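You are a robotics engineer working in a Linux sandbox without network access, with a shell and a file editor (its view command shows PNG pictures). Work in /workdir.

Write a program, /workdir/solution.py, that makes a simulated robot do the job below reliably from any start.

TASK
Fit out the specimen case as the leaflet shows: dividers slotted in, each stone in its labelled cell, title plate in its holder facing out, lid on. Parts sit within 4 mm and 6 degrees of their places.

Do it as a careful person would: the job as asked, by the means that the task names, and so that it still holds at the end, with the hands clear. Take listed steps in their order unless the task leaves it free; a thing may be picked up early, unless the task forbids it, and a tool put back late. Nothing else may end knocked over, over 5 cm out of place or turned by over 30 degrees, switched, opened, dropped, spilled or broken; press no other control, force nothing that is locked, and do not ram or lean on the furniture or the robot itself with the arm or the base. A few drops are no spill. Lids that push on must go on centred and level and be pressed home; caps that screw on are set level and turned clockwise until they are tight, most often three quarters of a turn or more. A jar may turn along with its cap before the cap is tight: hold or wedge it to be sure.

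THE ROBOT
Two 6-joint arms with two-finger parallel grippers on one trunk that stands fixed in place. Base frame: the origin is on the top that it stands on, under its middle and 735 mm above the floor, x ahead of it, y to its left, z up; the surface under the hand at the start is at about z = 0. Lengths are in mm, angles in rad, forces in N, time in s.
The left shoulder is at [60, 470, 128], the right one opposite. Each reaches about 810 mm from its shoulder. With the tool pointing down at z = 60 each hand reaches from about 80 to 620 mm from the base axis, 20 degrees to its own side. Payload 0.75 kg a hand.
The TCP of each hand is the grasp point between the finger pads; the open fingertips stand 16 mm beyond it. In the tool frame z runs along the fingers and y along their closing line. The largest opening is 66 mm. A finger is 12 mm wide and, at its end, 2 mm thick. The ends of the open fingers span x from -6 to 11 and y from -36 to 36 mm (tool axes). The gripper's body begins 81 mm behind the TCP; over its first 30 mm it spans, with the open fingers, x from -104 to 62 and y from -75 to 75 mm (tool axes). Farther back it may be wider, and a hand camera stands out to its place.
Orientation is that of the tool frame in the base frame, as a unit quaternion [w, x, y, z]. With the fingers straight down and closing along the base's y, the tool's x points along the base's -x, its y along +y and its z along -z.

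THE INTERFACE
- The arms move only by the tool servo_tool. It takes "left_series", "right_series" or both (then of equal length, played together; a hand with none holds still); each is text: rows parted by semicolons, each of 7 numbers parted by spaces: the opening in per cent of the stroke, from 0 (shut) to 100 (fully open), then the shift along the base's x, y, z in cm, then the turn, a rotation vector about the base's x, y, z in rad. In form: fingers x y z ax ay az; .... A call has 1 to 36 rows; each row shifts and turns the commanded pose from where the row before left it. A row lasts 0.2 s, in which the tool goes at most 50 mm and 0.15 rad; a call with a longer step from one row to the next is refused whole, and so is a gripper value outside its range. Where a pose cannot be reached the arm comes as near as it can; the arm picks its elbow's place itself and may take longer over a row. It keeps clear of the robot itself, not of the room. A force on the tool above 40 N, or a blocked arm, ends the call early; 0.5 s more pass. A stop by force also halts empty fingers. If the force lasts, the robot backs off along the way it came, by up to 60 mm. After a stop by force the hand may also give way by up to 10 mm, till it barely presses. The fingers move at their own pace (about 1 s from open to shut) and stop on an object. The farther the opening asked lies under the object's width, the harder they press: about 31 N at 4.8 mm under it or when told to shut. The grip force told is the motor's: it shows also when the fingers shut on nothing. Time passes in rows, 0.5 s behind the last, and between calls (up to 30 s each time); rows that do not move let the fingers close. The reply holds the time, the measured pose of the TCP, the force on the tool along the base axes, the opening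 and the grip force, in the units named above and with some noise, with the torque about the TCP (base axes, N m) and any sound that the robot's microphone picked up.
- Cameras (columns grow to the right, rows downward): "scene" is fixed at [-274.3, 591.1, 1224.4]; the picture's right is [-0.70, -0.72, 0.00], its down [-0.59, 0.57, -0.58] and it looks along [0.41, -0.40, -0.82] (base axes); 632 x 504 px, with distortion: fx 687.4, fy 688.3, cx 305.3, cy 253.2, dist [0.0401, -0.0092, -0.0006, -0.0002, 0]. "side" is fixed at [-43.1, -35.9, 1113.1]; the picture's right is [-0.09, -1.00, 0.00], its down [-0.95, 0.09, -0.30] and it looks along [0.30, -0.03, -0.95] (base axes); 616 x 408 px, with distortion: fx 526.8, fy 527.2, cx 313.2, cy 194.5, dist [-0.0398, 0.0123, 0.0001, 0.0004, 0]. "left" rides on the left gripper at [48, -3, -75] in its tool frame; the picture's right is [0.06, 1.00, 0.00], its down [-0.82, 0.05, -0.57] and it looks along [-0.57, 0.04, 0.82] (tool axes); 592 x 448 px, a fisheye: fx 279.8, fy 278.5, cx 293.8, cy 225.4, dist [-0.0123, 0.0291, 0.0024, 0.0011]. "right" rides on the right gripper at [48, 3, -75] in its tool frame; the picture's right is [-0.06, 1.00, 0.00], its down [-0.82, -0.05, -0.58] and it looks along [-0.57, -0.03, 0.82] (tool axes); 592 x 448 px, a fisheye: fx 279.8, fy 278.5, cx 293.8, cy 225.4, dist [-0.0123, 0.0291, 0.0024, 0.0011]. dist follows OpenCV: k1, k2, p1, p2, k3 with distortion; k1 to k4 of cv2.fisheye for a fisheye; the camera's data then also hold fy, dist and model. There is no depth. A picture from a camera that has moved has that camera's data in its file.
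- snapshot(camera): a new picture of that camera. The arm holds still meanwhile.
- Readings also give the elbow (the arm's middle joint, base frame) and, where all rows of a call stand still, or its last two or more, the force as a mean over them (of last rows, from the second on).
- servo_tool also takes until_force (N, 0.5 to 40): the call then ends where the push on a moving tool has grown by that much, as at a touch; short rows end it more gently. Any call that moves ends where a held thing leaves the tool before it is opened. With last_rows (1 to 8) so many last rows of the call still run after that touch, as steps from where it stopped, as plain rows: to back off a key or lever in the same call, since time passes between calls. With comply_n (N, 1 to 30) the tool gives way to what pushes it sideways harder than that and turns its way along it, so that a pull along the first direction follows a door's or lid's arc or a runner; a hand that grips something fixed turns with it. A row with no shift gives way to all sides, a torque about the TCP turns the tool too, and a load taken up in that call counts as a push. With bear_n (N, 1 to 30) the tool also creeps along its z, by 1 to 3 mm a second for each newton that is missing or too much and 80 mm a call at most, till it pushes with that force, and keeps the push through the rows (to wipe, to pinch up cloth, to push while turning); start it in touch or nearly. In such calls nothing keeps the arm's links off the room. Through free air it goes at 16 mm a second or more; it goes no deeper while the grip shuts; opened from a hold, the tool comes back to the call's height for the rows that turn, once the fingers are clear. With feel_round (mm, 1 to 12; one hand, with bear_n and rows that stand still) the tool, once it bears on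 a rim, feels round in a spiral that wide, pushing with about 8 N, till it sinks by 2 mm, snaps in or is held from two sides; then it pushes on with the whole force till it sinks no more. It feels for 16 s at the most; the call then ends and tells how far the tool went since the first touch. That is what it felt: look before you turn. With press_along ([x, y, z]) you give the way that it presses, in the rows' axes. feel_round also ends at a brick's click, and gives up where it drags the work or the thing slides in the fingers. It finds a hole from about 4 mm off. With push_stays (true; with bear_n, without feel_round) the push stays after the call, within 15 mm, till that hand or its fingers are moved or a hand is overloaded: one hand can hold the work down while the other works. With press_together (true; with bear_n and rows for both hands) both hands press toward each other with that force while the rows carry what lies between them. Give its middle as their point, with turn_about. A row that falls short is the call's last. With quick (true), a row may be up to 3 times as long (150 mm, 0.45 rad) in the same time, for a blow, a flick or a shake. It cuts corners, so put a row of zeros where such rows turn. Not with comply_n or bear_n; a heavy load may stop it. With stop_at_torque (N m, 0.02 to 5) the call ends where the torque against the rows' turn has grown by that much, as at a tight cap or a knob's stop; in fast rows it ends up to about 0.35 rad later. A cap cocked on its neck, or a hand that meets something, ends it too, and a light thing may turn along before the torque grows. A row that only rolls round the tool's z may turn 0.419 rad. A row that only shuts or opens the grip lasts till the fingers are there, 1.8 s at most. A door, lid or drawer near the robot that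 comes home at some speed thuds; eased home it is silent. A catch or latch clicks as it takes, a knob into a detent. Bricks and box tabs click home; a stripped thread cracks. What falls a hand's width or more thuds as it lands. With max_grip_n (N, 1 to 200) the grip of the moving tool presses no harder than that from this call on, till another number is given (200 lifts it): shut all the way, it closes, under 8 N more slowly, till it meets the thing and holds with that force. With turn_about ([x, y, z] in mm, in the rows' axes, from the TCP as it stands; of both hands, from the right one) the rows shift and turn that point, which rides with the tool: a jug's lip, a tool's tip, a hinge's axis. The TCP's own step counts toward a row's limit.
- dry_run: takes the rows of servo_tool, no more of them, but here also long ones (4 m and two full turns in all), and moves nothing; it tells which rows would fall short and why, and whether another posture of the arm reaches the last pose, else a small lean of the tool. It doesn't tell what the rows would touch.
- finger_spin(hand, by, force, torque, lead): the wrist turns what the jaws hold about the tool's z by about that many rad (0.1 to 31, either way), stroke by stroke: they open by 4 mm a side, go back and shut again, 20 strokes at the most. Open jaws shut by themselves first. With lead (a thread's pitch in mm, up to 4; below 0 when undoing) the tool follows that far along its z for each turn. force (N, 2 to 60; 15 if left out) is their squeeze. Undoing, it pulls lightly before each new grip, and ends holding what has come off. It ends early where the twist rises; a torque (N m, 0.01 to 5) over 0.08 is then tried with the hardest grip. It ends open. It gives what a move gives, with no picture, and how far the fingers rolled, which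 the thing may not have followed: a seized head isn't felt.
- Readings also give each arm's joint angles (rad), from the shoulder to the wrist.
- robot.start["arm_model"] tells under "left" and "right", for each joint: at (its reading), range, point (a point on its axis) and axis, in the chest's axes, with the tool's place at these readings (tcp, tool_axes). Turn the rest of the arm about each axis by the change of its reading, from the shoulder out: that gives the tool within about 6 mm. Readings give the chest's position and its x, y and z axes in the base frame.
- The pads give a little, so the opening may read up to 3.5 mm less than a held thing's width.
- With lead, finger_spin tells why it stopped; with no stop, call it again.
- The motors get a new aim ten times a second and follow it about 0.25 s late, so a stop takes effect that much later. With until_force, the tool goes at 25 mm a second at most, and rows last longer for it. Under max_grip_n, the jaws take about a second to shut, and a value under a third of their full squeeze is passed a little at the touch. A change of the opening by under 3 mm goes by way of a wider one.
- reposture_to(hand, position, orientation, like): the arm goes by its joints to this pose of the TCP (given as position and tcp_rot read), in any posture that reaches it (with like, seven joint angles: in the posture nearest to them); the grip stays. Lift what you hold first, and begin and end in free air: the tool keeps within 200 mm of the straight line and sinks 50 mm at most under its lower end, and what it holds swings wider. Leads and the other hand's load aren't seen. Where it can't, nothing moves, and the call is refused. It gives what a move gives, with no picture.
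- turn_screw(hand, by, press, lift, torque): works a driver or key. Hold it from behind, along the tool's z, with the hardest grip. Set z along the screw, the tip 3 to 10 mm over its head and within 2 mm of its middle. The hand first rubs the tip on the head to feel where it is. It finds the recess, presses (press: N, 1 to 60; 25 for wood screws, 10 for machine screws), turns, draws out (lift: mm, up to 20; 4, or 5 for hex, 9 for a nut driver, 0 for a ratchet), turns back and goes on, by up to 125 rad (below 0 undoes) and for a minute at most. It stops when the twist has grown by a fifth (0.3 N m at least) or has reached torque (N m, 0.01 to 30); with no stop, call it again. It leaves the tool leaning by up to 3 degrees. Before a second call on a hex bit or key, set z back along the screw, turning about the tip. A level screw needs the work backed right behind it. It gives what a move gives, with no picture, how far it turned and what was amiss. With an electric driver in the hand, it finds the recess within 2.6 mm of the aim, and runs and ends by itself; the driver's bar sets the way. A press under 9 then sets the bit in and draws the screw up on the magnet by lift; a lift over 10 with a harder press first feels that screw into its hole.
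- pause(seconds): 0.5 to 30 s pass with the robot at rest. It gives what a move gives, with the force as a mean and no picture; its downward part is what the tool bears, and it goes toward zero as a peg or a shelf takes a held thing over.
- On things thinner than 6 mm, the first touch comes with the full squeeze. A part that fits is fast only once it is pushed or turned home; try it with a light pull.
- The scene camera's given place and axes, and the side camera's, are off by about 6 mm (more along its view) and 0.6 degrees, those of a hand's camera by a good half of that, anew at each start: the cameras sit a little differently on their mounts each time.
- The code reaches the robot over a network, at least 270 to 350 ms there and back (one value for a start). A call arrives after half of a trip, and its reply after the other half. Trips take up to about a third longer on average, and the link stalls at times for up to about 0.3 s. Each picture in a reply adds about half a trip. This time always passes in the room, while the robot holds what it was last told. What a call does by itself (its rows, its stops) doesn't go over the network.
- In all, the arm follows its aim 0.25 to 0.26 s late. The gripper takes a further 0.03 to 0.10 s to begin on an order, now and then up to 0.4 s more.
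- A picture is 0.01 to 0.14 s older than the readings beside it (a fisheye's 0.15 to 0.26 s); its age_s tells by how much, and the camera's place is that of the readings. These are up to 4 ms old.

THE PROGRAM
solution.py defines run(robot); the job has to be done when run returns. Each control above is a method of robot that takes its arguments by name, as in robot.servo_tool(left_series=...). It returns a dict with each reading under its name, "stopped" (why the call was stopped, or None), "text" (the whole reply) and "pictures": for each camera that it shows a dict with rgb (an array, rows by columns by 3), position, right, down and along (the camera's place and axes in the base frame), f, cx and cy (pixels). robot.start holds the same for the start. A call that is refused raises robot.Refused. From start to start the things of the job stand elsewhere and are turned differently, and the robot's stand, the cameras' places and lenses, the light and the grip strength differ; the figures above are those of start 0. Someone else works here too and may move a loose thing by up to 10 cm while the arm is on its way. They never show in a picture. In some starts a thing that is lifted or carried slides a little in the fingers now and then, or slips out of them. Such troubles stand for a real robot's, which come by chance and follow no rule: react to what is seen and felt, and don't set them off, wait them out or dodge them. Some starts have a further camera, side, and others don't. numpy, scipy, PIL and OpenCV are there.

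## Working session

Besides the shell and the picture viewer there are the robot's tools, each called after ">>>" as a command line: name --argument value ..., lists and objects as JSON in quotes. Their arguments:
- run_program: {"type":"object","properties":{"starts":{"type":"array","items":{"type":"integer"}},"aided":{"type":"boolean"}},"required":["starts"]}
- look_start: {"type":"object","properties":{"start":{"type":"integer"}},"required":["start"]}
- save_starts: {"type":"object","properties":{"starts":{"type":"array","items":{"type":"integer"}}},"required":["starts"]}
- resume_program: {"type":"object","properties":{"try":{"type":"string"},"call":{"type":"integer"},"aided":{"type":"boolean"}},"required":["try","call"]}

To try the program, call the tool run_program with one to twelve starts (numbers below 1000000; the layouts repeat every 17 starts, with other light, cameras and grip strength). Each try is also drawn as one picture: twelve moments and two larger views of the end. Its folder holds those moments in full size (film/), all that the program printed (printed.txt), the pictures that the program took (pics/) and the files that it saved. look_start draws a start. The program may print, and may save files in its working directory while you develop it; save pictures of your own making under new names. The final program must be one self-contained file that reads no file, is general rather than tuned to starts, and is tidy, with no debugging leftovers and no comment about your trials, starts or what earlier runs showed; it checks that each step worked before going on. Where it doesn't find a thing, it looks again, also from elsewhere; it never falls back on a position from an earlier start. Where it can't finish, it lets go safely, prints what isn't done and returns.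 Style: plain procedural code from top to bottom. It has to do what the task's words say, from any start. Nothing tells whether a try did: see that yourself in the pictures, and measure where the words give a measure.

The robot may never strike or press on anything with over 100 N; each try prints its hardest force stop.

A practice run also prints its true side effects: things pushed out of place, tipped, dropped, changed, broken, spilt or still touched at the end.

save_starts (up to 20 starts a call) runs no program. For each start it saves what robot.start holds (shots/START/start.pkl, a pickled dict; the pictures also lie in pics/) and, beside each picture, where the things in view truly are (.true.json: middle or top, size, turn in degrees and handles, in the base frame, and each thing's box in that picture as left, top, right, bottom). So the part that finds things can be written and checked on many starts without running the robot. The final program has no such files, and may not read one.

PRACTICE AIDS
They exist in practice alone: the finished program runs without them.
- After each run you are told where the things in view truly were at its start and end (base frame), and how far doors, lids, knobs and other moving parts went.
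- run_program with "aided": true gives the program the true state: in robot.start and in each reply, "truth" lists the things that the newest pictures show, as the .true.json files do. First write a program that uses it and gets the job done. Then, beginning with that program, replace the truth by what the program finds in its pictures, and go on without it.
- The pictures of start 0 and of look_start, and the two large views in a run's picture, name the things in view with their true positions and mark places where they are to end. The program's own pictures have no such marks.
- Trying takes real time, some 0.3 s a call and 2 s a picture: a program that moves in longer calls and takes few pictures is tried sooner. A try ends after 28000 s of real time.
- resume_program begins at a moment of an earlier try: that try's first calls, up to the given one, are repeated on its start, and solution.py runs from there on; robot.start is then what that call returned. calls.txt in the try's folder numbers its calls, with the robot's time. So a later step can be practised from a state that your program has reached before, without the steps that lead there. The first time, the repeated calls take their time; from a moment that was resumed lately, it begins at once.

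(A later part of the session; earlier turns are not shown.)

```bash
cd /workdir; cat parts/60_calibrate.py parts/70_search.py parts/80_locate.py
```

```text
# --------------------------------------------------------------------------
# Finding the case's card, and learning the arms' errors from its rings
# --------------------------------------------------------------------------

def search_rings(shot, frame, size, angles):
    """Score and pose of the best match of the card's twelve rings round a frame."""
    image, valid = plan_view(shot, frame, size, 1.0)
    image = np.log(cv2.GaussianBlur(image, (0, 0), 0.7) + 10)
    ink = cv2.morphologyEx(image, cv2.MORPH_BLACKHAT, np.ones((5, 5)))
    ink *= (valid / np.maximum(1, ink.max(axis=2) / 0.2))[..., None]
    ink = cv2.resize(ink, None, fx=0.5, fy=0.5, interpolation=cv2.INTER_AREA)
    rows, columns = ink.shape[:2]
    away = np.hypot(*np.mgrid[-14:15, -14:15]) * 2
    margin, best = 75, (0.0, frame)
    for scale in np.arange(0.88, 1.14, 0.04):
        ring = np.exp(-0.5 * ((away - RING_RADIUS * scale) / 1.5) ** 2)
        disc = 1.0 * (away < (RING_RADIUS + 5) * scale)
        rings = np.maximum(cv2.filter2D(ink, -1, ring / ring.sum() - disc / disc.sum()), 1e-6)
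        likeness = (rings / length(rings)[..., None]) @ (RING_INKS.T / length(RING_INKS))
        maps = np.float32(np.sqrt(length(rings))[..., None] * np.exp(15 * (likeness - 1)))
        maps = cv2.blur(cv2.dilate(maps, np.ones((3, 3))), (3, 3))
        maps = [np.pad(layer, margin) for layer in cv2.split(maps)]
        for angle in angles:
            steps = np.rint(apply(turn('z', angle), CELLS) * scale / 2).astype(int) + margin
            total = sum(layer[y:y + rows, x:x + columns] for layer, (x, y, _) in zip(maps, steps))
            _, score, _, (column, row) = cv2.minMaxLoc(total)
            if score > best[0]:
                pose = frame @ shift(2 * column + 1 - size[0] / 2, 2 * row + 1 - size[1] / 2)
                eye = camera_pose(shot)[:3, 3]
                pose[:3, 3] = eye + (pose[:3, 3] - eye) / scale
                best = score, pose @ turn('z', angle)
    return best


def sighting(shot, shape, pose, spread):
    """A shape's pose before the camera, and the weights that go with that measurement; or None."""
    pose, quality = fit(shape, pose, [shot], spread, skip=things)
    if quality < 0.48:
        return None
    found = trace(shot, shape, pose, np.full(6, 1e-4), things)
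    good = agreement(found['offsets'], found['weights'], np.zeros(len(found['rates'])), 0.6)[0] > 0.4
    view = inverse(camera_pose(shot)) @ pose
    points = apply(view, found['points'][good])
    moved = np.array([project(shot, apply(to_pose(nudge), points)) for nudge in np.eye(6) * 1e-4])
    rates = ((moved - project(shot, points)) * found['normal'][good]).sum(axis=2) * 1e4
    unsteady = np.repeat([0.25, 0.0008], 3) * (0.3 if shape is FINGERS else 1)
    variance = 0.2 * inverse(rates @ rates.T + 1e-6 * np.eye(6)) + np.diag(unsteady ** 2)
    return {'shot': shot, 'shape': shape, 'view': view,
            'weights': np.linalg.cholesky(inverse(variance)).T}


def sight_rings(shot, card):
    pose = search_rings(shot, card, (320, 380), np.radians(np.arange(-9, 10, 3)))[1]
    return sighting(shot, RINGS, pose, (3, 3, 5, 3, 3, 1.5))


def sight_fingers(shots):
    """The open fingers, which stay put in one hand's pictures, tell how its camera is mounted."""
    blend = np.uint8(np.percentile([shot['rgb'] for shot in shots], 70, axis=0))
    shot = shots[0] | {'rgb': blend, 'open': np.ones(blend.shape[:2], np.uint8)}
    tool, spread = tool_pose(shot['hand'], shot['joints']), (3, 3, 4, 0.3, 0.3, 0.3)
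    pose = max((fit(FINGERS, tool @ shift(z=depth), [shot], spread, things) for depth in (-8, 0, 8)),
               key=lambda found: found[1])[0]
    return sighting(shot, FINGERS, pose, np.multiply(spread, 0.5))


def solve_errors(sightings, card):
    """The arms' errors and the card's pose that explain the sightings, and those which fit."""
    def unpack(unknowns):
        errors = {hand: unknowns[18 * index:18 * index + 18] * ERROR_SIZE
                  for index, hand in enumerate(HANDS)}
        return errors, card @ shift(*unknowns[36:38] * 30) @ turn('z', unknowns[38] * 0.1)

    def misses(unknowns):
        errors, pose = unpack(unknowns)
        rows = []
        for seen in sightings:
            shot, own = seen['shot'], errors[seen['shot']['hand']]
            place = pose if seen['shape'] is RINGS else tool_pose(shot['hand'], shot['joints'], own)
            miss = inverse(seen['view'] @ inverse(place) @ camera_pose(shot, own))
            rows.append(seen['weights'] @ np.r_[miss[:3, 3], cv2.Rodrigues(miss[:3, :3])[0][:, 0]])
        return np.array(rows)

    def softened(unknowns, scale):
        rows = misses(unknowns)
        size = length(rows)[:, None] / scale + 1e-6
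        return np.r_[(rows * np.sqrt(np.log1p(size ** 2)) / size).ravel(), unknowns]

    unknowns = np.zeros(39)
    for scale in (100, 20, 5):
        unknowns = least_squares(softened, unknowns, args=[scale], max_nfev=6).x
    fits = (length(misses(unknowns)) < 6) & (np.abs(unknowns[:36]).max() < 5)
    return *unpack(unknowns), list(itertools.compress(sightings, fits))


def varied_views(hand, card, count):
    """Joint angles, as unlike each other as can be, from which the card is in view."""
    choices = grid(np.radians(range(0, 360, 15)), np.radians(range(-10, 45, 10)))
    target = card[:3, 3] + (0, 25 * SIDE[hand], 0)
    joints = joints_for(hand, np.vstack([view_pose(hand, target, *choices.T, distance)
                                         for distance in (200, 270)]))
    joints = joints[joint_margin(joints) > 0.08]
    joints = joints[clearance(hand, joints, floor=MAT_TOP + 30, other_arm=False) > 45]
    chosen = [arms[hand]['joints']]
    for _ in range(min(count, len(joints))):
        apart = length((joints[:, None] - np.array(chosen)) * [2, 2, 1.5, 1.5, 1.5, 0.5])
        chosen.append(joints[apart.min(axis=1).argmax()])
    return sorted(chosen[1:], key=lambda angles: angles[5])


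# Places for the camera in a look over the table: x, distance from the middle, bearing inward.
SURVEY = ((340, 40, -90), (260, 320, -90), (100, 80, 0), (100, 240, 0), (500, 320, -60),
          (460, 360, 0), (380, 200, 90), (260, 560, 90), (420, 560, 90), (620, 480, 150))


def survey(hand, height):
    rest(OTHER[hand])
    arms[hand]['opening'] = FULL_OPENING
    shots = []
    for x, y, bearing in SURVEY:
        eye = x, y * SIDE[hand], height
        joints = joints_for(hand, view_pose(hand, eye, -np.radians(bearing) * SIDE[hand], 0.1, 0))
        if joint_margin(joints) > 0 and clearance(hand, joints, other_arm=False)[0] > 20:
            travel(hand, joints)
            shots.append(photograph(hand))
    return shots


def find_card(shots):
    """The card's rough pose, and the pictures that look down on its part of the table."""
    table = shift(400, 0, CARD_HEIGHT)
    points = plan_points(table, (300, 400), 10)
    facing = sorted(shots, key=lambda shot: -nearness(shot, points)[
        plan_view(shot, table, (300, 400), 10)[1]].sum())[:4]
    card = max((search_rings(shot, table, (600, 700), np.radians(range(-180, 180, 4)))
                for shot in facing), key=lambda found: found[0])[1]
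    card[2, 3] = CARD_HEIGHT
    return card, facing


def learn_errors(shots, card):
    """Learn the arms' errors from pictures of the card. Gives the card's pose, if all adds up."""
    sightings = [sight_rings(shot, card) for shot in shots]
    sightings += [sight_fingers([shot for shot in shots if shot['hand'] == hand]) for hand in HANDS]
    sightings = list(filter(None, sightings))
    errors, card, fitting = solve_errors(sightings, card)
    hands = [seen['shot']['hand'] for seen in fitting]
    print('   calibration', len(sightings), [hands.count(hand) for hand in HANDS], sum(seen['shape'] is FINGERS for seen in fitting))
    if len(sightings) - len(fitting) > 2 or min(map(hands.count, HANDS)) < 6:
        return None
    for hand in HANDS:
        arms[hand]['errors'] = errors[hand]
    return card


def calibrate():
    """Look over the table and view the card from all sides. Gives both sets of pictures, and the card."""
    for height in (320, 300, 340):
        shots = [shot for hand in HANDS for shot in survey(hand, height)]
        card, card_shots = find_card(shots)
        for hand in HANDS:
            rest(OTHER[hand])
            for joints in varied_views(hand, card, 8):
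                travel(hand, joints)
                card_shots.append(photograph(hand))
        if (card := learn_errors(card_shots, card)) is not None:
            for shot in shots + card_shots:
                shot.pop('open', None)
            return shots, card_shots[4:], card
    raise Trouble('the rings on the card of the case were not seen well enough')
# --------------------------------------------------------------------------
# Searching for things by their outlines
# --------------------------------------------------------------------------

TABLE_MIDDLE, TABLE_SIZE = (380, 0), (768, 1344)


def nearness(shot, points):
    """The weight of a picture for some points: the more squarely it looks down on them, the more."""
    rays = camera_pose(shot)[:3, 3] - points
    return np.float32(np.maximum(rays[..., 2], 0) / length(rays)) ** 5


def footprint(pose, boxes, points, margin):
    """Which points lie over some boxes, seen from above."""
    corners = np.vstack([part[:3] + (part[3:] + 0.1) * CORNERS for part in boxes])
    outline = cv2.convexHull(np.float32(apply(pose, corners)[:, :2]))[:, 0]
    inside = np.ones(points.shape[:-1], bool)
    for corner, side in zip(outline, np.roll(outline, -1, axis=0) - outline):
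        inside[inside] = (points[inside][:, :2] - corner) @ (side[::-1] * [1, -1]) < margin * length(side)
    return inside


def covered(points, names, margin, blocks=()):
    """Which points lie over one of these things or blocks, or over a foot of the robot."""
    places = [(things[name]['pose'], things[name]['shape']['boxes']) for name in names]
    places += [(np.eye(4), np.array(foot)) for foot in (FIXTURES, *STANDS.values())]
    return np.any([footprint(*place, points, margin) for place in (*places, *blocks)], axis=0)


def plan_edges(shots, frame, size):
    """The edges in a level plane that the pictures agree on, as vectors of twice their angle."""
    points = plan_points(frame, size, 8)
    total, weight = 0, 0.1
    for shot in shots:
        image, valid = plan_view(shot, frame, size, 1.0)
        image = np.log(cv2.GaussianBlur(image, (0, 0), 0.7) + 10)
        dx, dy = (cv2.Sobel(image, -1, order, 1 - order, scale=0.125) for order in (1, 0))
        vectors = cv2.merge([cv2.transform(part, np.ones((1, 3))) for part in (dy * dy - dx * dx, -2 * dx * dy)])
        share = cv2.resize(nearness(shot, points), size) * valid
        vectors *= (share / (cv2.magnitude(*cv2.split(vectors)) + 0.04 ** 2))[..., None]
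        total, weight = total + vectors, weight + share
    total = total / weight[..., None]
    return total - cv2.blur(total, (21, 21))


def search(shape, lie, shots, middle, size, avoid):
    """Likely poses of a shape that lies like this, but is shifted and turned on the table."""
    middles, halves = apply(lie, shape['edges'][:, :3]), shape['edges'][:, 3:6] @ lie[:3, :3].T
    levels, counts = np.unique(middles[:, 2].round(1), return_counts=True)
    level = levels[counts > len(middles) / 10].max()
    top = np.flatnonzero(np.abs(middles[:, 2] - level) < 0.1)
    top = top[::1 + len(top) // 70]
    frame = shift(*middle, level)
    vectors = cv2.GaussianBlur(plan_edges(shots, frame, size), (0, 0), 1.0)
    vectors = cv2.resize(vectors, None, fx=0.5, fy=0.5, interpolation=cv2.INTER_AREA)
    points = plan_points(frame, size, 2)
    vectors[covered(points, avoid, 6)] = 0
    reach = int(length(middles[top, :2]).max() / 2) + 2
    across, diagonal = (np.pad(layer, reach) for layer in cv2.split(vectors))
    rows, columns = vectors.shape[:2]
    directions = (2 * np.arctan2(halves[top, 1], halves[top, 0]) + 1).round(3) % 6.283 - 1
    best, best_angle = np.zeros((2, rows, columns), np.float32)
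    for angle in np.arange(-np.pi / 2, np.pi / 2, max(1.6 / reach, 0.015)):
        score = np.zeros((rows, columns), np.float32)
        steps = np.rint(apply(turn('z', angle), middles[top]) / 2).astype(int) + reach
        for direction in np.unique(directions.round(2)):
            doubled = direction + 2 * angle
            layer = cv2.addWeighted(across, np.cos(doubled), diagonal, np.sin(doubled), 0)
            for x, y, _ in steps[directions.round(2) == direction]:
                score += layer[y:y + rows, x:x + columns]
        best_angle[score > best] = angle
        np.maximum(best, score, out=best)
    poses = []
    for _ in range(12):
        column, row = cv2.minMaxLoc(best)[3]
        poses.append(shift(*points[row, column, :2]) @ turn('z', best_angle[row, column]) @ lie)
        core = np.percentile(middles[top, :2], (15, 85), axis=0).T
        best[footprint(poses[-1] @ inverse(lie), [box(*core, (0, 0))], points, 8)
             & (np.abs(np.sin(best_angle - best_angle[row, column])) < 0.3)] = 0
    return poses


def in_view(shot, points):
    pixels = project(shot, apply(inverse(camera_pose(shot)), points))
    return sample(open_view(shot), pixels[None], cv2.INTER_NEAREST)[0]


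def best_views(shots, shape, pose, count):
    """The pictures that show a shape best."""
    points = apply(pose, shape['edges'][::3, :3])
    return sorted(shots, key=lambda shot: -(
        in_view(shot, points) / length(points - camera_pose(shot)[:3, 3])).sum())[:count]


# --------------------------------------------------------------------------
# Knowing where everything is
# --------------------------------------------------------------------------

LONG_DIVIDERS = ('first long divider', 'second long divider')
SHORT_DIVIDERS = ('first short divider', 'second short divider', 'third short divider')
DIVIDERS = LONG_DIVIDERS + SHORT_DIVIDERS
STRIPS = (*DIVIDERS, 'title plate')
FURNITURE = ('leaflet', 'shelf')
SHAPES = {'case': CASE, 'mat': MAT, 'leaflet': LEAFLET, 'shelf': SHELF, 'lid': LID,
          **dict.fromkeys(LONG_DIVIDERS, LONG_DIVIDER), **dict.fromkeys(SHORT_DIVIDERS, SHORT_DIVIDER),
          'title plate': PLATE}
HALF_TURN = turn('z', np.pi)


def note(name, pose):
    """Enter where a part is; what sits in the case goes along with it."""
    things.setdefault(name, {'shape': SHAPES[name]})['pose'] = pose
    doubted.discard(name)
    for thing in things.values():
        if name == 'case' and 'seat' in thing:
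            thing['pose'] = pose @ thing['seat']


def shape_of(name):
    return SHAPES.get(name) or things[name]['shape']


def half_size(name):
    return shape_of(name)['boxes'][0, 3:]


def foot_depth(name):
    """How far a thing reaches down from its frame."""
    return (shape_of(name)['boxes'][:, 5] - shape_of(name)['boxes'][:, 2]).max()


def roll_of(pose):
    """How far a strip has rolled about its length from standing upright."""
    return np.arctan2(pose[2, 1], pose[2, 2])


def note_rest(name):
    """Enter the blocks between which a strip stands."""
    half_length, _, half_height = half_size(name)
    spans = [(-26, 26)] if name == 'title plate' else [
        (side * (half_length - 35), side * (half_length - 15)) for side in (-1, 1)]
    rests.append((things[name]['pose'] @ shift(z=-half_height),
                  np.array([box(span, (-14, 14), (0, 9.8)) for span in spans])))


def same_way(name, pose):
    """A pose, turned so that the part's ends have not changed places since it was last seen."""
    return pose @ HALF_TURN if pose[:3, 0] @ things[name]['pose'][:3, 0] < 0 else pose


def search_level(name, shots, middle=TABLE_MIDDLE, size=TABLE_SIZE):
    """The best pose for a part that stands level on the mat or on the table, and its quality."""
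    shape = SHAPES[name]
    avoid = [other for other, thing in things.items() if other not in (name, *doubted)
             and (other != 'mat' or name == 'leaflet') and 'seat' not in thing]
    skip = [other for other in things if other not in avoid]
    spread = (3, 12, 0.5, 0.1, 1, 1) if name == 'leaflet' else (3, 2, 0.3, 0.1, 0.1, 1)
    best = np.eye(4), 0.0
    for level in [0] if name in ('mat', 'leaflet') else [MAT_TOP, 0]:
        poses = search(shape, shift(z=level + foot_depth(name)), shots, middle, size, avoid)
        if name in things:
            poses = [same_way(name, pose) for pose in poses]
        best = max(best, *(fit(shape, pose, best_views(shots, shape, pose, 4), spread, skip)
                           for pose in poses), key=lambda found: found[1])
        print('   find', name, round(best[1], 2), best[0][:3, 3].round(), round(np.degrees(heading(best[0]))))
        if best[1] > 0.68:
            break
    return best


def likelihood(name, pose, shots):
    """How well (0 to 1) a part could lie like this, and show in the pictures."""
    part = SHAPES[name]['boxes'][0]
    points = apply(pose, part[:3] + part[3:] * grid((-1, -0.5, 0, 0.5, 1), (-1, 1), (-1, 1)))
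    if covered(points, filter(is_known, FURNITURE), 15).mean() > 0.3:
        return 0.0
    above = (points[:, 2] - support_height(points)).min()
    shown = np.mean([in_view(shot, points) for shot in shots])
    return (np.interp(above, (-6, -2, 3, 45, 55), (0, 1, 1, 0.85, 0)) * min(0.4 + shown, 1)
            * (0.9 if pose[2, 2] < -0.7 else 1))


def search_fallen(name, shots, middle=TABLE_MIDDLE, size=TABLE_SIZE):
    """The best pose for a part that may lie any way up or across other things, and its quality."""
    shape, avoid = SHAPES[name], list(filter(is_known, FURNITURE))
    shots = [without(shot, filter(is_known, things)) for shot in shots]
    poses = [pose for level in (12, 24, 38, 52, 64) for roll in (0, np.pi / 2)[:1 + (name in STRIPS)]
             for pose in search(shape, shift(z=level) @ turn('x', roll), shots, middle, size, avoid)[:4]]
    spread = np.array([6, 5, 5, 15 if name in STRIPS else 5, 5, 5])
    for scale, keep, rolls in ((1, 10, (0, -0.7, 0.7)), (0.7, 5, (0, np.pi)), (0.3, 1, ())):
        found = []
        for pose in poses:
            views = best_views(shots, shape, pose, 4)
            pose, quality = fit(shape, pose, views, spread * scale, things)
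            found.append((pose, quality * likelihood(name, pose, views)))
        found = sorted(found, key=lambda fitted: -fitted[1])[:keep]
        poses = [pose @ turn('x', roll * (name in STRIPS)) for pose, _ in found for roll in rolls]
    pose, quality = found[0]; print('   fallen', name, round(quality, 2), pose[:3, 3].round(), np.degrees([heading(pose), roll_of(pose), pose[2, 0]]).round())
    return found[0]


def find_part(name, shots, *region):
    pose, quality = search_level(name, shots, *region)
    found = quality > (0.45 if name == 'case' else 0.56)
    if name in things and name in (*STRIPS, 'lid'):
        # The edges of the case are easily taken for those of a part beside it.
        found &= covered(apply(pose, SHAPES[name]['edges'][:, :3]), ['case'], 20).mean() < 0.5
        fallen, fallen_quality = search_fallen(name, shots, *region)
        if fallen_quality > max(0.42, found * quality):
            pose, found = same_way(name, fallen), True
    if found:
        note(name, pose)


def find(name, shots, *region):
    if name not in STONES:
        return find_part(name, shots, *region)
    find_stones([name], shots, *region)
    for shot in shots:
        if name in doubted and (outline := outline_in_case(name, shot)):
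            note_stone(name, outline)


def is_known(name):
    return name in things and name not in doubted


def find_again(name):
    """Look round the place where a thing was last seen, then over the whole table."""
    if name in things:
        middle, shots = np.r_[things[name]['pose'][:2, 3], 25], []
        for aside in ((0, 60, 0), (0, -60, 0), (-70, 0, 0), (60, 0, 0)):
            with contextlib.suppress(Trouble):
                spot = middle + aside
                shots.append(look(nearest_hand(middle), spot, spot + (-40, 0, 270), things))
        if shots:
            find(name, shots, middle[:2], (480, 480))
    for height in (300, 350):
        if not is_known(name):
            find(name, [shot for hand in free_hands() for shot in survey(hand, height)])
    if not is_known(name):
        raise Lost(f'the {name} is nowhere to be seen')


def refit(name, pose, shots, spread, slides=(0,)):
    """Fit a part where it is thought to be, unless it shows clearly better farther off."""
    near = fit(SHAPES[name], pose, shots, spread, [name])
    far = max((fit(SHAPES[name], pose @ shift(along), shots, np.multiply(spread, 2.5), [name])
               for along in slides), key=lambda found: found[1])
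    return far if far[1] > near[1] + 0.04 else near


def confirm(name, shot):
    """Make a thing's place exact from a close picture, in which it has to show where expected."""
    pose = things[name]['pose']
    if name in STONES and support_height(pose[None, :3, 3])[0] == CARD_HEIGHT:
        if outline := outline_in_case(name, shot):
            return note_stone(name, outline)
    elif name in STONES:
        outline = stone_outline(shot, pose[:3, 3])
        print('   confirm', name, outline and round(mismatch(name, outline), 1))
        if outline and mismatch(name, outline) < 7:
            return note_stone(name, outline)
    else:
        spread = np.r_[2 * length(pose[:2, :3].T), 0.7 * np.abs(pose[2, :3])]
        if name == 'case':
            pose = shift(*pose[:2, 3], CARD_HEIGHT) @ turn('z', heading(pose))
            spread = 2, 2, 1, 0.2, 0.2, 0.7
        pose, quality = fit(SHAPES[name], pose, [shot], spread, [name])
        print('   confirm', name, round(quality, 2), (gap(things[name]['pose'], pose) * [1, 1, 1, 57, 57, 57]).round(1))
        # The lid's frame hides most of the case's edges from the hand that holds it.
        if quality > (0.33 if arms[shot['hand']]['held'] == 'lid' else 0.45):
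            return note(name, pose)
    doubted.add(name)
    raise Trouble(f'the {name} is not where it was')


def explore():
    """Look over the table, learn the arms' errors and find the things of the job."""
    # Until it has been seen, the space beyond the hands counts as taken.
    things['unseen'] = {'pose': np.eye(4), 'shape': make_shape(
        [box((495, 700), (-260, 260), (0, 310)), box((600, 850), (-260, -900), (0, 150))], screens=[])}
    shots, card_shots, card = calibrate()
    learn_white(card_shots, card)
    unseen = things.pop('unseen')
    note('case', card @ shift(-RING_OFFSET))
    find_part('mat', shots)
    if not is_known('mat'):
        raise Trouble('the mat was not found')
    find_part('leaflet', shots, things['mat']['pose'][:2, 3] + (270, 0), (304, 800))
    note('shelf', things['mat']['pose'] @ turn('z', np.pi * (things['mat']['pose'][0, 0] < 0)))
    for name in ('lid', *STRIPS):
        find_part(name, shots)
    for name in filter(is_known, STRIPS):
        note_rest(name)
    if not is_known('leaflet'):
        things['unseen'] = unseen
    find_stones(list(STONES), shots + card_shots)
```

```bash
cd /workdir; cat parts/85_plan.py
```

```text
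# --------------------------------------------------------------------------
# Choosing hands, grasps and ways to put things in
# --------------------------------------------------------------------------

FINGERTIPS = shift(-3, 0, -16)      # the TCP, seen from the middle of the fingertips
KNOB_WIDTH = 18.5
# The title plate is let go leaning out, so that a finger has room between it and the case.
PLATE_FOOT, PLATE_LEAN = np.array([-103.6, 0, 11]), np.radians(14)
PASSING_COST = 4.0


def grasp_poses(places, bearings, tilts):
    """Tool poses with the fingertips at these places, turned about the plumb and tilted."""
    return np.array([shift(*place) @ turn('z', bearing) @ turn('y', tilt) @ POINTING_DOWN @ FINGERTIPS
                     for place, bearing, tilt in zip(places, bearings, tilts)])


def stone_grasps(name):
    bearing, tilt, up = grid(np.arange(24) * np.pi / 12, np.linspace(-0.63, 0.63, 7), (0, 3, 6)).T
    holds = grasp_poses(np.outer(up - 0.56 * half_size(name)[2], (0, 0, 1)), bearing, tilt)
    widths = grip_widths(name, holds)
    return holds, (widths - widths.min()) / 2.5 + 2 * np.abs(tilt) + up ** 2 / 5


def knob_grasps():
    bearing, tilt = grid(np.radians(range(0, 360, 15)), np.radians(range(-40, 41, 8))).T
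    places = np.c_[-9 * np.sin(tilt) * np.cos(bearing), -9 * np.sin(tilt) * np.sin(bearing),
                   16 - 9 * np.cos(tilt)]
    return grasp_poses(places, bearing, tilt), 3 * np.abs(tilt)


def strip_grasps(name, roll=0.0):
    """Grasps from above on a strip that has rolled this far about its length."""
    half_length, _, half_height = np.abs(turn('x', roll)[:3, :3]) @ half_size(name)
    if name == 'title plate':
        offsets, depth = (-22, 0, 22), 7
    else:
        offsets, depth = np.array([-0.87, -0.65, -0.46, -0.24, 0, 0.24, 0.46, 0.65, 0.87]) * half_length, 16
    if half_height < 8:
        # It lies flat: the fingertips reach down beside it as far as there is room.
        along, bearing, tilt, up = grid(offsets[1:-1], (0, np.pi), np.radians(range(-30, 31, 15)),
                                        np.arange(0, 8, 1.2)).T
        heights, shallow = up - 4 - half_height + 5 * np.abs(np.sin(tilt)), 1.2 * up
    else:
        along, bearing, tilt, up = grid(offsets, (0, np.pi), np.radians(range(-40, 41, 10)), (0, 0.25)).T
        heights, shallow = half_height - min(depth, 2 * half_height - 3) * (1 - up), 6 * up
    holds = turn('x', -roll) @ grasp_poses(np.c_[along, 0 * along, heights], bearing, tilt)
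    return holds, 2 * np.abs(along) / half_length + 2 * np.abs(tilt) + shallow


def grasps(name, pose):
    """The TCP's poses on a thing that lies like this, in the thing's frame, and their costs."""
    if name in STRIPS:
        return strip_grasps(name, roll_of(pose))
    return stone_grasps(name) if name in STONES else knob_grasps()


def grip_widths(name, holds):
    """How wide a thing is along the closing line of each grasp."""
    across = holds[..., :3, 1]
    if name in STONES:
        steps = np.rint(np.arctan2(-across[..., 0], across[..., 1]) * 24 / np.pi)
        return things[name]['widths'][steps.astype(int) % 24]
    return 2 * np.abs(across) @ half_size(name) if name in STRIPS else KNOB_WIDTH * length(across)


def seat(name):
    """Where a thing belongs, in the frame of the case."""
    if name in STONES:
        return shift(*CELLS[list(STONES).index(name)] + (RING_OFFSET / 2, 0, STONES[name][0][2] / 2))
    if name in LONG_DIVIDERS:
        return shift(PITCH * (0.5 - LONG_DIVIDERS.index(name)), 0, 13) @ turn('z', np.pi / 2)
    if name in SHORT_DIVIDERS:
        return shift(0, PITCH * (1 - SHORT_DIVIDERS.index(name)), 13)
    if name == 'lid':
        return shift(z=RIM_HEIGHT)
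    return shift(-104.7, 0, 13.5) @ turn('z', -np.pi / 2)


def releases(name):
    """The poses, in the frame of the case, at which a thing may be let go, and their costs."""
    if name in STONES:
        drop, bearing = grid((1, 4, 7, 10, 13, 16), np.arange(16) * np.pi / 8).T
        return np.array([shift(z=up) for up in drop]) @ seat(name) @ turn('z', bearing), drop / 4
    if name == 'title plate':
        leaning = shift(*PLATE_FOOT) @ turn('z', -np.pi / 2) @ turn('x', PLATE_LEAN) @ shift(z=15.5)
        return leaning[None], np.zeros(1)
    return np.array([seat(name), seat(name) @ HALF_TURN]), np.zeros(2)


def awkwardness(hand, tools, opening, name):
    """For each pose of the TCP, how hard it is to come down to; infinite where that can't be."""
    flat = tools.reshape(-1, 4, 4)
    joints = joints_for(hand, flat)
    margin = np.minimum(joint_margin(joints), joint_margin(joints_for(hand, shift(z=65) @ flat)))
    balls = hand_balls(opening)
    balls[balls[:, 3] > 0, 3] += 4
    cost = np.full(len(flat), np.inf)
    reachable = np.flatnonzero(margin > 0.02)
    for first in range(0, len(reachable), 200):
        some = reachable[first:first + 200]
        room = clearance(hand, joints[some], balls, [name], floor=-2 * (name not in STRIPS), other_arm=False)
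        cost[some] = np.where(room > 0.3, 0.2 / (margin[some] + 0.05) + 3 / (np.abs(room) + 0.7), np.inf)
        cost[some] += 12 * np.exp(-np.abs(base_gap(hand, joints[some], balls)) / 9)
    return (cost + 0.1 * np.abs(joints[:, 5] - arms[hand]['joints'][5])).reshape(tools.shape[:-2])


def release_costs(hand, name, holds):
    """For each grasp and each way to let the thing go, the cost."""
    poses, costs = releases(name)
    tools = things['case']['pose'] @ poses @ holds[:, None]
    opening = np.median(grip_widths(name, holds)) + (3 if name == 'title plate' else 5)
    return awkwardness(hand, tools, opening, name) + costs


def cheapest(costs, count):
    """Indices of the lowest finite costs."""
    return np.argsort(costs)[:min(count, np.isfinite(costs).sum())]


def meeting(name, giver, given, given_costs, direct=True):
    """The best way to pass a strip from hand to hand: cost, both grasps, and its pose meanwhile.

    Unless the way has to be direct, the taker may be one that has to pass the strip back.
    """
    taker = OTHER[giver]
    taken, taken_costs = strip_grasps(name)
    if direct:
        taken_costs = taken_costs + release_costs(taker, name, taken).min(axis=1)
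    giving, taking = cheapest(given_costs, 50), cheapest(taken_costs, 120)
    if not len(giving) or not len(taking):
        return None
    given, taken = given[giving], taken[taking]
    balls = hand_balls(grip_widths(name, given).max() + 20)
    givers = np.array([apply(tool, balls[:, :3]) for tool in given])
    apart = np.array([ball_distance(givers, balls[:, 3], apply(tool, balls[:, :3]), balls[:, 3])
                      for tool in taken]).T
    pairs = np.where(apart > 14, 10 / np.maximum(apart, 1), np.inf)
    pairs += given_costs[giving, None] + taken_costs[taking]
    first, second = np.unravel_index(cheapest(pairs.ravel(), 1500), pairs.shape)
    x, y, z, bearing = grid((230, 300, 370), (-70, 0, 70), (130, 190), np.radians(range(0, 360, 20))).T
    level = np.array([shift(*place) for place in zip(x, y, z)]) @ turn('z', bearing)
    ways = []
    for roll, pitch in np.radians([(0, 0), (45, 0), (-45, 0), (90, 0), (-90, 0), (0, 90), (0, -90)]):
        poses = level @ turn('x', roll) @ turn('y', pitch)
        margins = [joint_margin(joints_for(hand, poses[:, None] @ holds))
                   for hand, holds in ((giver, given), (taker, taken))]
        strain = [np.where(margin > 0.12, 0.2 / (np.abs(margin) + 0.05), np.inf) for margin in margins]
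        cost = strain[0][:, first] + strain[1][:, second] + pairs[first, second] + abs(roll) + abs(pitch)
        ways += [(cost[place, pair], given[first[pair]], taken[second[pair]], poses[place])
                 for place, pair in zip(*np.unravel_index(cheapest(cost.ravel(), 120), cost.shape))]
    for way in sorted(ways, key=lambda way: way[0]):
        joints = {giver: joints_for(giver, way[3] @ way[1]), taker: joints_for(taker, way[3] @ way[2])}
        (mine, radii), (theirs, _) = (arm_balls(hand, joints[hand], balls) for hand in HANDS)
        loaded = hand_balls(0, carried_points(name, inverse(way[1])))
        if (ball_distance(mine, radii, theirs[0], radii)[0] > 14
                and clearance(giver, joints[giver], loaded, [name], other_arm=False)[0] > 25
                and clearance(taker, joints[taker], balls, [name], other_arm=False)[0] > 25):
            return way
    return None


def choose_grasp(name, hands):
    """The hand that is to pick a thing up, its grasp, its opening, and whether it passes it on."""
    holds, costs = grasps(name, things[name]['pose'])
    tools, widths = things[name]['pose'] @ holds, grip_widths(name, holds)
    for failed in failed_grasps:
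        unlike = length(((tools - failed)[:, :3] * [60, 60, 60, 1]).reshape(-1, 12))
        costs = costs + 5 * np.exp(-(unlike / 25) ** 2)
    options = []
    for opening in sorted({widths.min() + 20, widths.min() + 9, widths.max() + 9}, reverse=True):
        tight = np.where(opening - widths > 8.9, np.abs(opening - widths - 20) / 11, np.inf)
        picks = {hand: costs + tight + awkwardness(hand, tools, opening, name) for hand in hands}
        for hand, pick in picks.items():
            if len(usable := cheapest(pick, 32 if name in STONES else 200)):
                total = pick[usable] + release_costs(hand, name, holds[usable]).min(axis=1)
                options.append((total.min(), hand, holds[usable[total.argmin()]], opening, False))
        for hand, pick in picks.items():
            if min((option[0] for option in options), default=0) <= pick.min() + PASSING_COST:
                continue
            if name in STRIPS and (way := meeting(name, hand, holds, pick)):
                options.append((way[0] + PASSING_COST, hand, way[1], opening, True))
            else:
                detour = PASSING_COST + (4 if name in STONES else 20)
                options.append((pick.min() + detour, hand, holds[pick.argmin()], opening, True))
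    options = [option for option in options if np.isfinite(option[0])]
    print('   options', [(round(float(o[0]), 1), o[1], round(o[3]), o[4]) for o in options])
    if not options:
        raise Trouble(f'no hand can get hold of the {name}')
    return min(options, key=lambda option: option[0])[1:]


def free_spot(hand, name):
    """A pose on the table or the mat at which a hand can leave a thing, best for the other hand."""
    hold, opening = inverse(arms[hand]['in_hand']), arms[hand]['grip'] + 22
    lie = min(turn('x', np.arange(4) * np.pi / 2), key=lambda lie: (lie @ hold)[2, 2])
    x, y, bearing = grid(range(110, 520, 15), range(-420, 421, 20), np.arange(12) * np.pi / 6).T
    poses = np.array([shift(*place) for place in zip(x, y)]) @ turn('z', bearing) @ lie
    outline = half_size(name) * grid(np.linspace(-1, 1, 7), (-1, 1), (-1, 1))
    points = outline @ poses[:, :3, :3].transpose(0, 2, 1) + poses[:, None, :3, 3]
    levels = support_height(points)
    taken = covered(points, set(things) - {name, 'mat'}, 26, rests).any(axis=1)
    poses[:, 2, 3] = levels[:, 0] - apply(lie, carried_points(name, np.eye(4)))[:, 2].min()
    distance = np.hypot(x - 200, y + 45 * SIDE[hand])
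    poses = poses[cheapest(np.where(taken | (np.ptp(levels, axis=1) > 0), np.inf, distance), 200)]
    poses = np.vstack([shift(z=drop) @ poses for drop in (1, 6)])
    cost = awkwardness(hand, poses @ hold, opening, name) + poses[:, 2, 3] / 3
    if not len(usable := cheapest(cost, 30)):
        raise Trouble(f'there is no room to put the {name} down')
    holds, costs = grasps(name, lie)
    fetching = awkwardness(OTHER[hand], poses[usable, None] @ holds[cheapest(costs, 120)][::3],
                           opening, name)
    return poses[usable[np.argmin(cost[usable] + fetching.min(axis=1).clip(max=30))]]
```

```bash
cd /workdir; cat parts/90_steps.py parts/95_run.py
```

```text
# --------------------------------------------------------------------------
# Taking hold, passing on and letting go
# --------------------------------------------------------------------------

BLANK_INK = 0.09    # the most print that the back of the title plate seems to bear


def go(hand, goal, step=14, within=None):
    """Slide the TCP to a pose; with within, correct it until it is that near."""
    if slide(hand, goal, step):
        raise Trouble(f'the {hand} hand met something on its way')
    if within:
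        settle(hand, goal, within)


def carry(hand, pose, step=14, within=None):
    """Slide the thing in a hand to a pose."""
    go(hand, pose @ inverse(arms[hand]['in_hand']), step, within)


def guide(hand, poses):
    """Lead the thing in a hand through some poses, one a row."""
    if follow(hand, joints_for(hand, np.array(poses) @ inverse(arms[hand]['in_hand']))):
        raise Trouble(f'the {hand} hand met something on its way')


def hover(hand, tool):
    travel(hand, joints_for(hand, hover_pose(hand, tool)))


def take_hold(hand, name):
    """Close the fingers on a thing, which they draw to their middle."""
    arm = arms[hand]
    in_hand = inverse(tool_pose(hand)) @ things[name]['pose']
    width, opening = grip_widths(name, inverse(in_hand)), arm['opening']
    set_opening(hand, 0)
    print('   grip', hand, name, round(width, 1), arm['width'])
    if not (1 if name in STRIPS else width / 2) < arm['width'] < 1.35 * width + 4:
        doubted.add(name)
        failed_grasps.append(tool_pose(hand))
        set_opening(hand, opening)
        raise Trouble(f'the fingers did not close on the {name}')
    if name in STRIPS:
        along, across = in_hand[:3, 0] * (1, 0, 1), in_hand[:3, 1]
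        if arm['width'] < 8:
            across = across * (0, 1, 0)
        axes = np.array([along, np.cross(np.cross(along, across), along), np.cross(along, across)])
        in_hand[:3, :3] = axes.T / length(axes)
    in_hand[1, 3] = 0
    arm.update(held=name, in_hand=in_hand, grip=arm['width'])


def let_go(hand, gap_width):
    arms[hand]['held'] = None
    set_opening(hand, arms[hand]['grip'] + gap_width)


def side_view(hand, name, pose):
    """Let a hand photograph a strip at this pose: the title, or the face that suits the hand."""
    half = half_size(name)
    points = apply(pose, half * grid(np.linspace(-1, 1, 7), [0], (0, 1)))
    eyes = pose[:3, 3] + (np.outer((-1, 1), pose[:3, 1]) + (0, 0, 1)) * (90 + half[0] / 2)
    side = 0 if name == 'title plate' else length(eyes - SHOULDER[hand][:3, 3]).argmin()
    return look(hand, points, eyes[side], [name])


def title_ink():
    """Look at the title plate's -y side, and tell how much print it bears."""
    plate = things['title plate']
    shot = side_view(nearest_hand(plate['pose'][:3, 3]), 'title plate', plate['pose'])
    confirm('title plate', shot)
    face = plate['pose'] @ shift(y=-1.5) @ turn('x', np.pi / 2)
    image = np.log(plan_view(shot, face, (58, 18), 0.5)[0].sum(axis=2) + 20)
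    image = cv2.GaussianBlur(image, (0, 0), 1)
    ink = cv2.morphologyEx(image, cv2.MORPH_BLACKHAT, np.ones((17, 17)))
    print('   title', np.median(ink[11:26].max(axis=0)).round(2))
    return np.median(ink[11:26].max(axis=0))


def face_plate():
    """Learn which side of the title plate bears the title, and turn its frame's -y that way."""
    plate = things['title plate']
    flip = HALF_TURN if plate['pose'][2, 2] > 0.9 else turn('x', np.pi)
    if plate['pose'][:3, 1] @ (plate['pose'][:3, 3] - (0, 0, 1000)) < 0:
        plate['pose'] = plate['pose'] @ flip
    ink = title_ink()
    if ink < 0.15:
        plate['pose'], needed = plate['pose'] @ flip, BLANK_INK
        if plate['pose'][2, 1] < 0.7:
            with contextlib.suppress(Trouble):
                needed = title_ink()
        if ink > needed:
            plate['pose'] = plate['pose'] @ flip


def pick_up(name):
    """Pick a thing up after a close look. Tells the hand, and whether it is to pass the thing on."""
    if name == 'title plate':
        face_plate()
    hand, hold, opening, passing = choose_grasp(name, HANDS)
    for _ in range(3):
        arms[hand]['opening'] = opening
        hover(hand, things[name]['pose'] @ hold)
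        before = things[name]['pose']
        try:
            confirm(name, photograph(hand))
        except Trouble:
            failed_grasps.append(before @ hold)
            raise
        if length(gap(before, things[name]['pose'])[:3]) < 10:
            break
    if name in STONES:
        _, hold, arms[hand]['opening'], passing = choose_grasp(name, [hand])
    goal = things[name]['pose'] @ hold
    if length(gap(tool_pose(hand), goal)[3:]) > 0.1:
        hover(hand, goal)
    if name in STRIPS and grip_widths(name, hold) > 20:
        goal = shift(z=-1.5) @ goal
    go(hand, goal, within=1.6)
    print('   at grasp', (gap(goal, tool_pose(hand)) * [1, 1, 1, 57, 57, 57]).round(1))
    if length(gap(goal, tool_pose(hand))[:3]) > 6:
        failed_grasps.append(goal)
        raise Trouble(f'the {hand} hand does not get down to the {name}')
    take_hold(hand, name)
    rise(hand)
    return hand, passing


def hand_over(giver):
    """Pass a strip to the other hand in the air. Tells whether there was a way to do so."""
    name, taker = arms[giver]['held'], OTHER[giver]
    hold = inverse(arms[giver]['in_hand'])[None]
    way = meeting(name, giver, hold, np.zeros(1)) or meeting(name, giver, hold, np.zeros(1), direct=False)
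    if way is None:
        return False
    _, given, taken, pose = way
    travel(giver, joints_for(giver, pose @ given))
    arms[taker]['opening'] = 24
    travel(taker, joints_for(taker, things[name]['pose'] @ taken @ shift(z=-50)))
    sight_held(giver, [photograph(taker)])
    go(taker, things[name]['pose'] @ taken, within=1.0)
    arms[giver]['held'] = None
    try:
        take_hold(taker, name)
    except Trouble:
        arms[giver]['held'] = name
        doubted.discard(name)
        go(taker, tool_pose(taker) @ shift(z=-50))
        raise
    let_go(giver, 20)
    go(giver, tool_pose(giver) @ shift(z=-50))
    return True


def drop_of(name):
    """The shift that brings a thing down on to the table, the mat or the rim of the case."""
    points = carried_points(name, things[name]['pose'])
    below = support_height(points) + RIM_HEIGHT * covered(points, ['case'], 0)
    return shift(z=(below - points[:, 2]).max())


def set_aside(hand):
    """Leave a thing on the table, if possible where the other hand can fetch it."""
    name = arms[hand]['held']
    pose = free_spot(hand, name)
    hover(hand, pose @ inverse(arms[hand]['in_hand']))
    carry(hand, pose)
    let_go(hand, 16)
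    things[name]['pose'] = drop_of(name) @ things[name]['pose']
    rise(hand)


# --------------------------------------------------------------------------
# Putting things into the case
# --------------------------------------------------------------------------

def in_case(pose, up=0.0):
    return things['case']['pose'] @ shift(z=up) @ pose


def offset_from(pose, name):
    """How far a thing is from a pose given in the case's frame, along the case's axes."""
    return gap(pose, inverse(things['case']['pose']) @ things[name]['pose'])


def aligned(shot):
    """The picture, with its camera moved so that the case shows exactly where it is known to be."""
    open_view(shot)
    pose, quality = fit(CASE, things['case']['pose'], [shot], (2, 2, 1.5, 0.3, 0.3, 0.5), ['case'])
    print('   aligned', round(quality, 2), (gap(things['case']['pose'], pose) * [1, 1, 1, 57, 57, 57]).round(1))
    if quality < 0.33:
        doubted.add('case')
        raise Trouble('the case is not where it was')
    return shot | {'correction': things['case']['pose'] @ inverse(pose)}


def sight_held(hand, shots, spread=(4, 1.5, 3, 1, 2, 0.7), slides=(0,)):
    """Learn from pictures how a thing sits in the hand."""
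    name = arms[hand]['held']
    pose, quality = refit(name, things[name]['pose'], shots, spread, slides)
    print('   held by', hand, 'seen by', [shot['hand'] for shot in shots], round(quality, 2), (gap(np.eye(4), inverse(things[name]['pose']) @ pose) * [1, 1, 1, 57, 57, 57]).round(1))
    if quality < 0.4:
        raise Trouble(f'the {name} is not seen well in the hand')
    things[name]['pose'], arms[hand]['in_hand'] = pose, inverse(tool_pose(hand)) @ pose


def jiggle(hand, pose, swing):
    """Lower the thing in a hand to a pose, in small circles so that it finds its way in."""
    way = gap(pose, things[arms[hand]['held']]['pose'])[:3]
    left = np.linspace(1, 0, 3 + 6 * max(2, round(length(way) / 8)))[1:]
    angles = np.arange(len(left)) * np.pi / 3
    sway = np.c_[np.sin(angles), -np.cos(angles)] @ pose[:3, :2].T * swing
    sway[-2:] = 0
    guide(hand, [shift(*offset) @ pose for offset in np.outer(left, way) + sway])


def end_heights(name, pose):
    """How far the two ends of a strip are above those of a pose in the case."""
    ends = np.outer((-1, 1), half_size(name) * (1, 0, 0))
    return apply(inverse(things['case']['pose']) @ things[name]['pose'], ends)[:, 2] - apply(pose, ends)[:, 2]


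def insert_divider(hand, name, release, shot):
    observer = OTHER[hand]
    side = aligned(side_view(observer, name, in_case(release, 35)))
    sight_held(hand, [shot, side], (4, 0.6, 3, 0.3, 3, 0.5), slides=range(-60, 61, 30))
    carry(hand, in_case(release, RIM_HEIGHT + 2), within=1.0)
    print('   at 44', (offset_from(release, name) * [1, 1, 1, 57, 57, 57]).round(1))
    for up, limit, swing in ((20, 30, 1.8), (-2, 3.5, 1.1)):
        jiggle(hand, in_case(release, up), swing)
        print('   at', up, (offset_from(release, name) * [1, 1, 1, 57, 57, 57]).round(1))
        sight_held(hand, [aligned(photograph(observer))], (2, 0, 3, 0, 2.5, 0))
        print('   ends', end_heights(name, release).round(1))
        if end_heights(name, release).max() > limit:
            raise Trouble(f'the {name} does not go into its slots')
    let_go(hand, 14)
    rise(hand)
    return photograph(observer)


def insert_stone(hand, name, release, shot):
    carry(hand, in_case(release, 28), within=1.6)
    carry(hand, in_case(release), step=8)
    print('   at', (offset_from(release, name) * [1, 1, 1, 57, 57, 57]).round(1), release[2, 3] - seat(name)[2, 3])
    let_go(hand, 8)
    rise(hand)
    return photograph(hand)


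# The way of the title plate's left lower corner into the holder: down along the case's wall,
# sideways against the holder's post, and level. Each row: x, y, z, and the plate's tip.
PLATE_WAY = np.array([(-4, -2.5, 14, 0.12), (0.8, -2.5, 10, 0.12), (0.8, -2.5, 2.5, 0.12),
                      (0.8, 2.3, 2.5, 0.12), (0.8, 2.3, 2.5, 0), (0.8, 0.8, -2, 0)])


def plate_poses(release, rows):
    corner = PLATE_FOOT + (0, 35, 0)
    return [in_case(shift(*corner + row[:3]) @ turn('x', -row[3]) @ shift(*-corner) @ release) for row in rows]


def insert_plate(hand, name, release, shot):
    observer = OTHER[hand]
    side = aligned(side_view(observer, name, in_case(release, 10)))
    sight_held(hand, [shot, side], (2, 0.4, 2, 0.5, 3, 0.5))
    carry(hand, plate_poses(release, [PLATE_WAY[0] + (-4, 0, 22, 0)])[0])
    carry(hand, plate_poses(release, PLATE_WAY)[0], within=1.0)
    confirm('case', photograph(hand))
    legs = [np.linspace(start, end, 6)[1:] for start, end in zip(PLATE_WAY, PLATE_WAY[1:])]
    guide(hand, plate_poses(release, np.vstack(legs)))
    print('   at end', (offset_from(release, name) * [1, 1, 1, 57, 57, 57]).round(1))
    sight_held(hand, [aligned(photograph(hand)), aligned(photograph(observer))], (1.5, 0.7, 2, 1.5, 6, 0.7))
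    print('   ends', end_heights(name, release).round(1), (offset_from(release, name) * [1, 1, 1, 57, 57, 57]).round(1))
    if end_heights(name, release).max() > 3.5:
        go(hand, shift(z=12) @ tool_pose(hand), step=4)
        raise Trouble(f'the {name} does not go into its holder')
    let_go(hand, 5)
    go(hand, shift(z=20) @ tool_pose(hand) @ shift(z=-10))
    rise(hand)
    return seat_view(name)


def insert_lid(hand, name, release, shot):
    sight_held(hand, [shot], (1.5, 1.5, 1.5, 1.5, 1.5, 1.5))
    carry(hand, in_case(release, 11), within=0.9)
    print('   at 11', (offset_from(release, name) * [1, 1, 1, 57, 57, 57]).round(1))
    for swing in (1.5, 3, 4, 5):
        jiggle(hand, in_case(release, -3), swing)
        print('   at -3', (offset_from(release, name) * [1, 1, 1, 57, 57, 57]).round(1))
        if offset_from(release, name)[2] < 2:
            let_go(hand, 20)
            go(hand, shift(z=50) @ tool_pose(hand))
            return seat_view(name)
    raise Trouble('the lid does not go in between the walls')


def seat_view(name):
    """Photograph a thing's place in the case."""
    pose, half = in_case(seat(name)), half_size(name)
    hand = nearest_hand(pose[:3, 3])
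    if name in STRIPS:
        return side_view(hand, name, pose)
    eye = pose[:3, 3] + (-30, 0, 150 + half.max() / 2)
    return look(hand, apply(pose, half * CORNERS), eye, [name])


def nearest_seat(name):
    """A thing's place in the case, with the thing turned the way round that it is."""
    return min(seat(name), seat(name) @ HALF_TURN,
               key=lambda place: length(offset_from(place, name)[3:]))


def sight_seat(name, shot):
    """Learn from a picture how a thing lies that ought to be in its place."""
    shot = aligned(shot)
    doubted.add(name)
    if name not in STONES:
        spread = 1.5, 1.5, 3, 1.5, 250 / half_size(name)[0], 0.7
        pose, quality = refit(name, in_case(nearest_seat(name)), [shot], spread)
        print('   seat quality', round(quality, 2))
        if quality > 0.45:
            note(name, pose)
    elif outline := outline_in_case(name, shot):
        note_stone(name, outline)


def take_seat(name):
    """Count a thing as done if it has been seen in its place. Tells whether it has."""
    place, corners = nearest_seat(name), half_size(name) * CORNERS
    off = length(offset_from(place, name)[:3])
    askew = length(apply(things[name]['pose'], corners) - apply(in_case(place), corners)).max()
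    if off < 100: print('   seat', is_known(name), round(off, 1), round(askew, 1), (offset_from(place, name) * [1, 1, 1, 57, 57, 57]).round(1))
    if is_known(name) and (off < 24 if name in STONES else off < 3.5 and askew < 5.5):
        things[name].update(seat=place, pose=in_case(place))
    return 'seat' in things[name]


def deliver(hand, name):
    """Bring the thing in a hand to its place. Tells whether that hand could reach it."""
    hold = inverse(arms[hand]['in_hand'])
    costs = release_costs(hand, name, hold[None])[0]
    if not np.isfinite(costs).any():
        return False
    release = releases(name)[0][costs.argmin()]
    hover(hand, in_case(release) @ hold)
    shot = photograph(hand)
    confirm('case', shot)
    insert = (insert_stone if name in STONES else insert_divider if name in DIVIDERS
              else insert_lid if name == 'lid' else insert_plate)
    sight_seat(name, insert(hand, name, release, shot))
    if not take_seat(name):
        raise Trouble(f'the {name} is not seen in its place')
    return True


def advance(name):
    """Do the next thing that it takes to get a thing into its place."""
    if not is_known('case'):
        find_again('case')
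    hand, passing = next((hand for hand in HANDS if arms[hand]['held'] == name), None), False
    if hand is None:
        if name in things and length(offset_from(seat(name), name)[:3]) < 25:
            sight_seat(name, seat_view(name))
        if not is_known(name):
            find_again(name)
        if take_seat(name):
            return
        hand, passing = pick_up(name)
    if (passing or not deliver(hand, name)) and not (name in STRIPS and hand_over(hand)):
        set_aside(hand)


def put_down(hand):
    """Get rid of a thing that cannot be brought to its place: on a free spot, or where it is."""
    with contextlib.suppress(Trouble):
        rise(hand)
        set_aside(hand)
    if name := arms[hand]['held']:
        with contextlib.suppress(Trouble):
            go(hand, drop_of(name) @ tool_pose(hand), step=6)
        with contextlib.suppress(Trouble):
            let_go(hand, 16)
        doubted.add(name)


def put_in_place(name):
    """Try to get a thing into its place, and end with empty hands. Tells whether it is there."""
    for _ in range(8):
        if 'seat' in things.get(name, {}):
            break
        try:
            for hand in HANDS:
                rise(hand)
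            advance(name)
        except Trouble as trouble:
            print(f'{name}: {trouble}')
            if isinstance(trouble, Lost):
                break
    for hand in set(HANDS) - set(free_hands()):
        put_down(hand)
    return 'seat' in things.get(name, {})


# --------------------------------------------------------------------------
# The job
# --------------------------------------------------------------------------

STEPS = (DIVIDERS, STONES, ['title plate'], ['lid'])


def begin(robot):
    session['robot'] = robot
    for hand in HANDS:
        arms[hand] = {'errors': np.zeros(18), 'held': None, 'opening': FULL_OPENING}
    take_readings(robot.start)
    for arm in arms.values():
        arm['aimed'] = arm['joints']


def run(robot):
    begin(robot)
    undone = [name for step in STEPS for name in step]
    try:
        explore()
        for step in STEPS:
            # What has failed gets a second turn, once the others are out of the way.
            for name in [*step, *step]:
                if name in undone and put_in_place(name):
                    undone.remove(name)
    except Trouble as trouble:
        print(f'The job cannot be begun: {trouble}')
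    for hand in (*HANDS, *HANDS):
        with contextlib.suppress(Trouble):
            rise(hand)
            rest(hand)
    print('Not in place: ' + ', '.join(undone) if undone else 'The case is fitted out and closed.')
```

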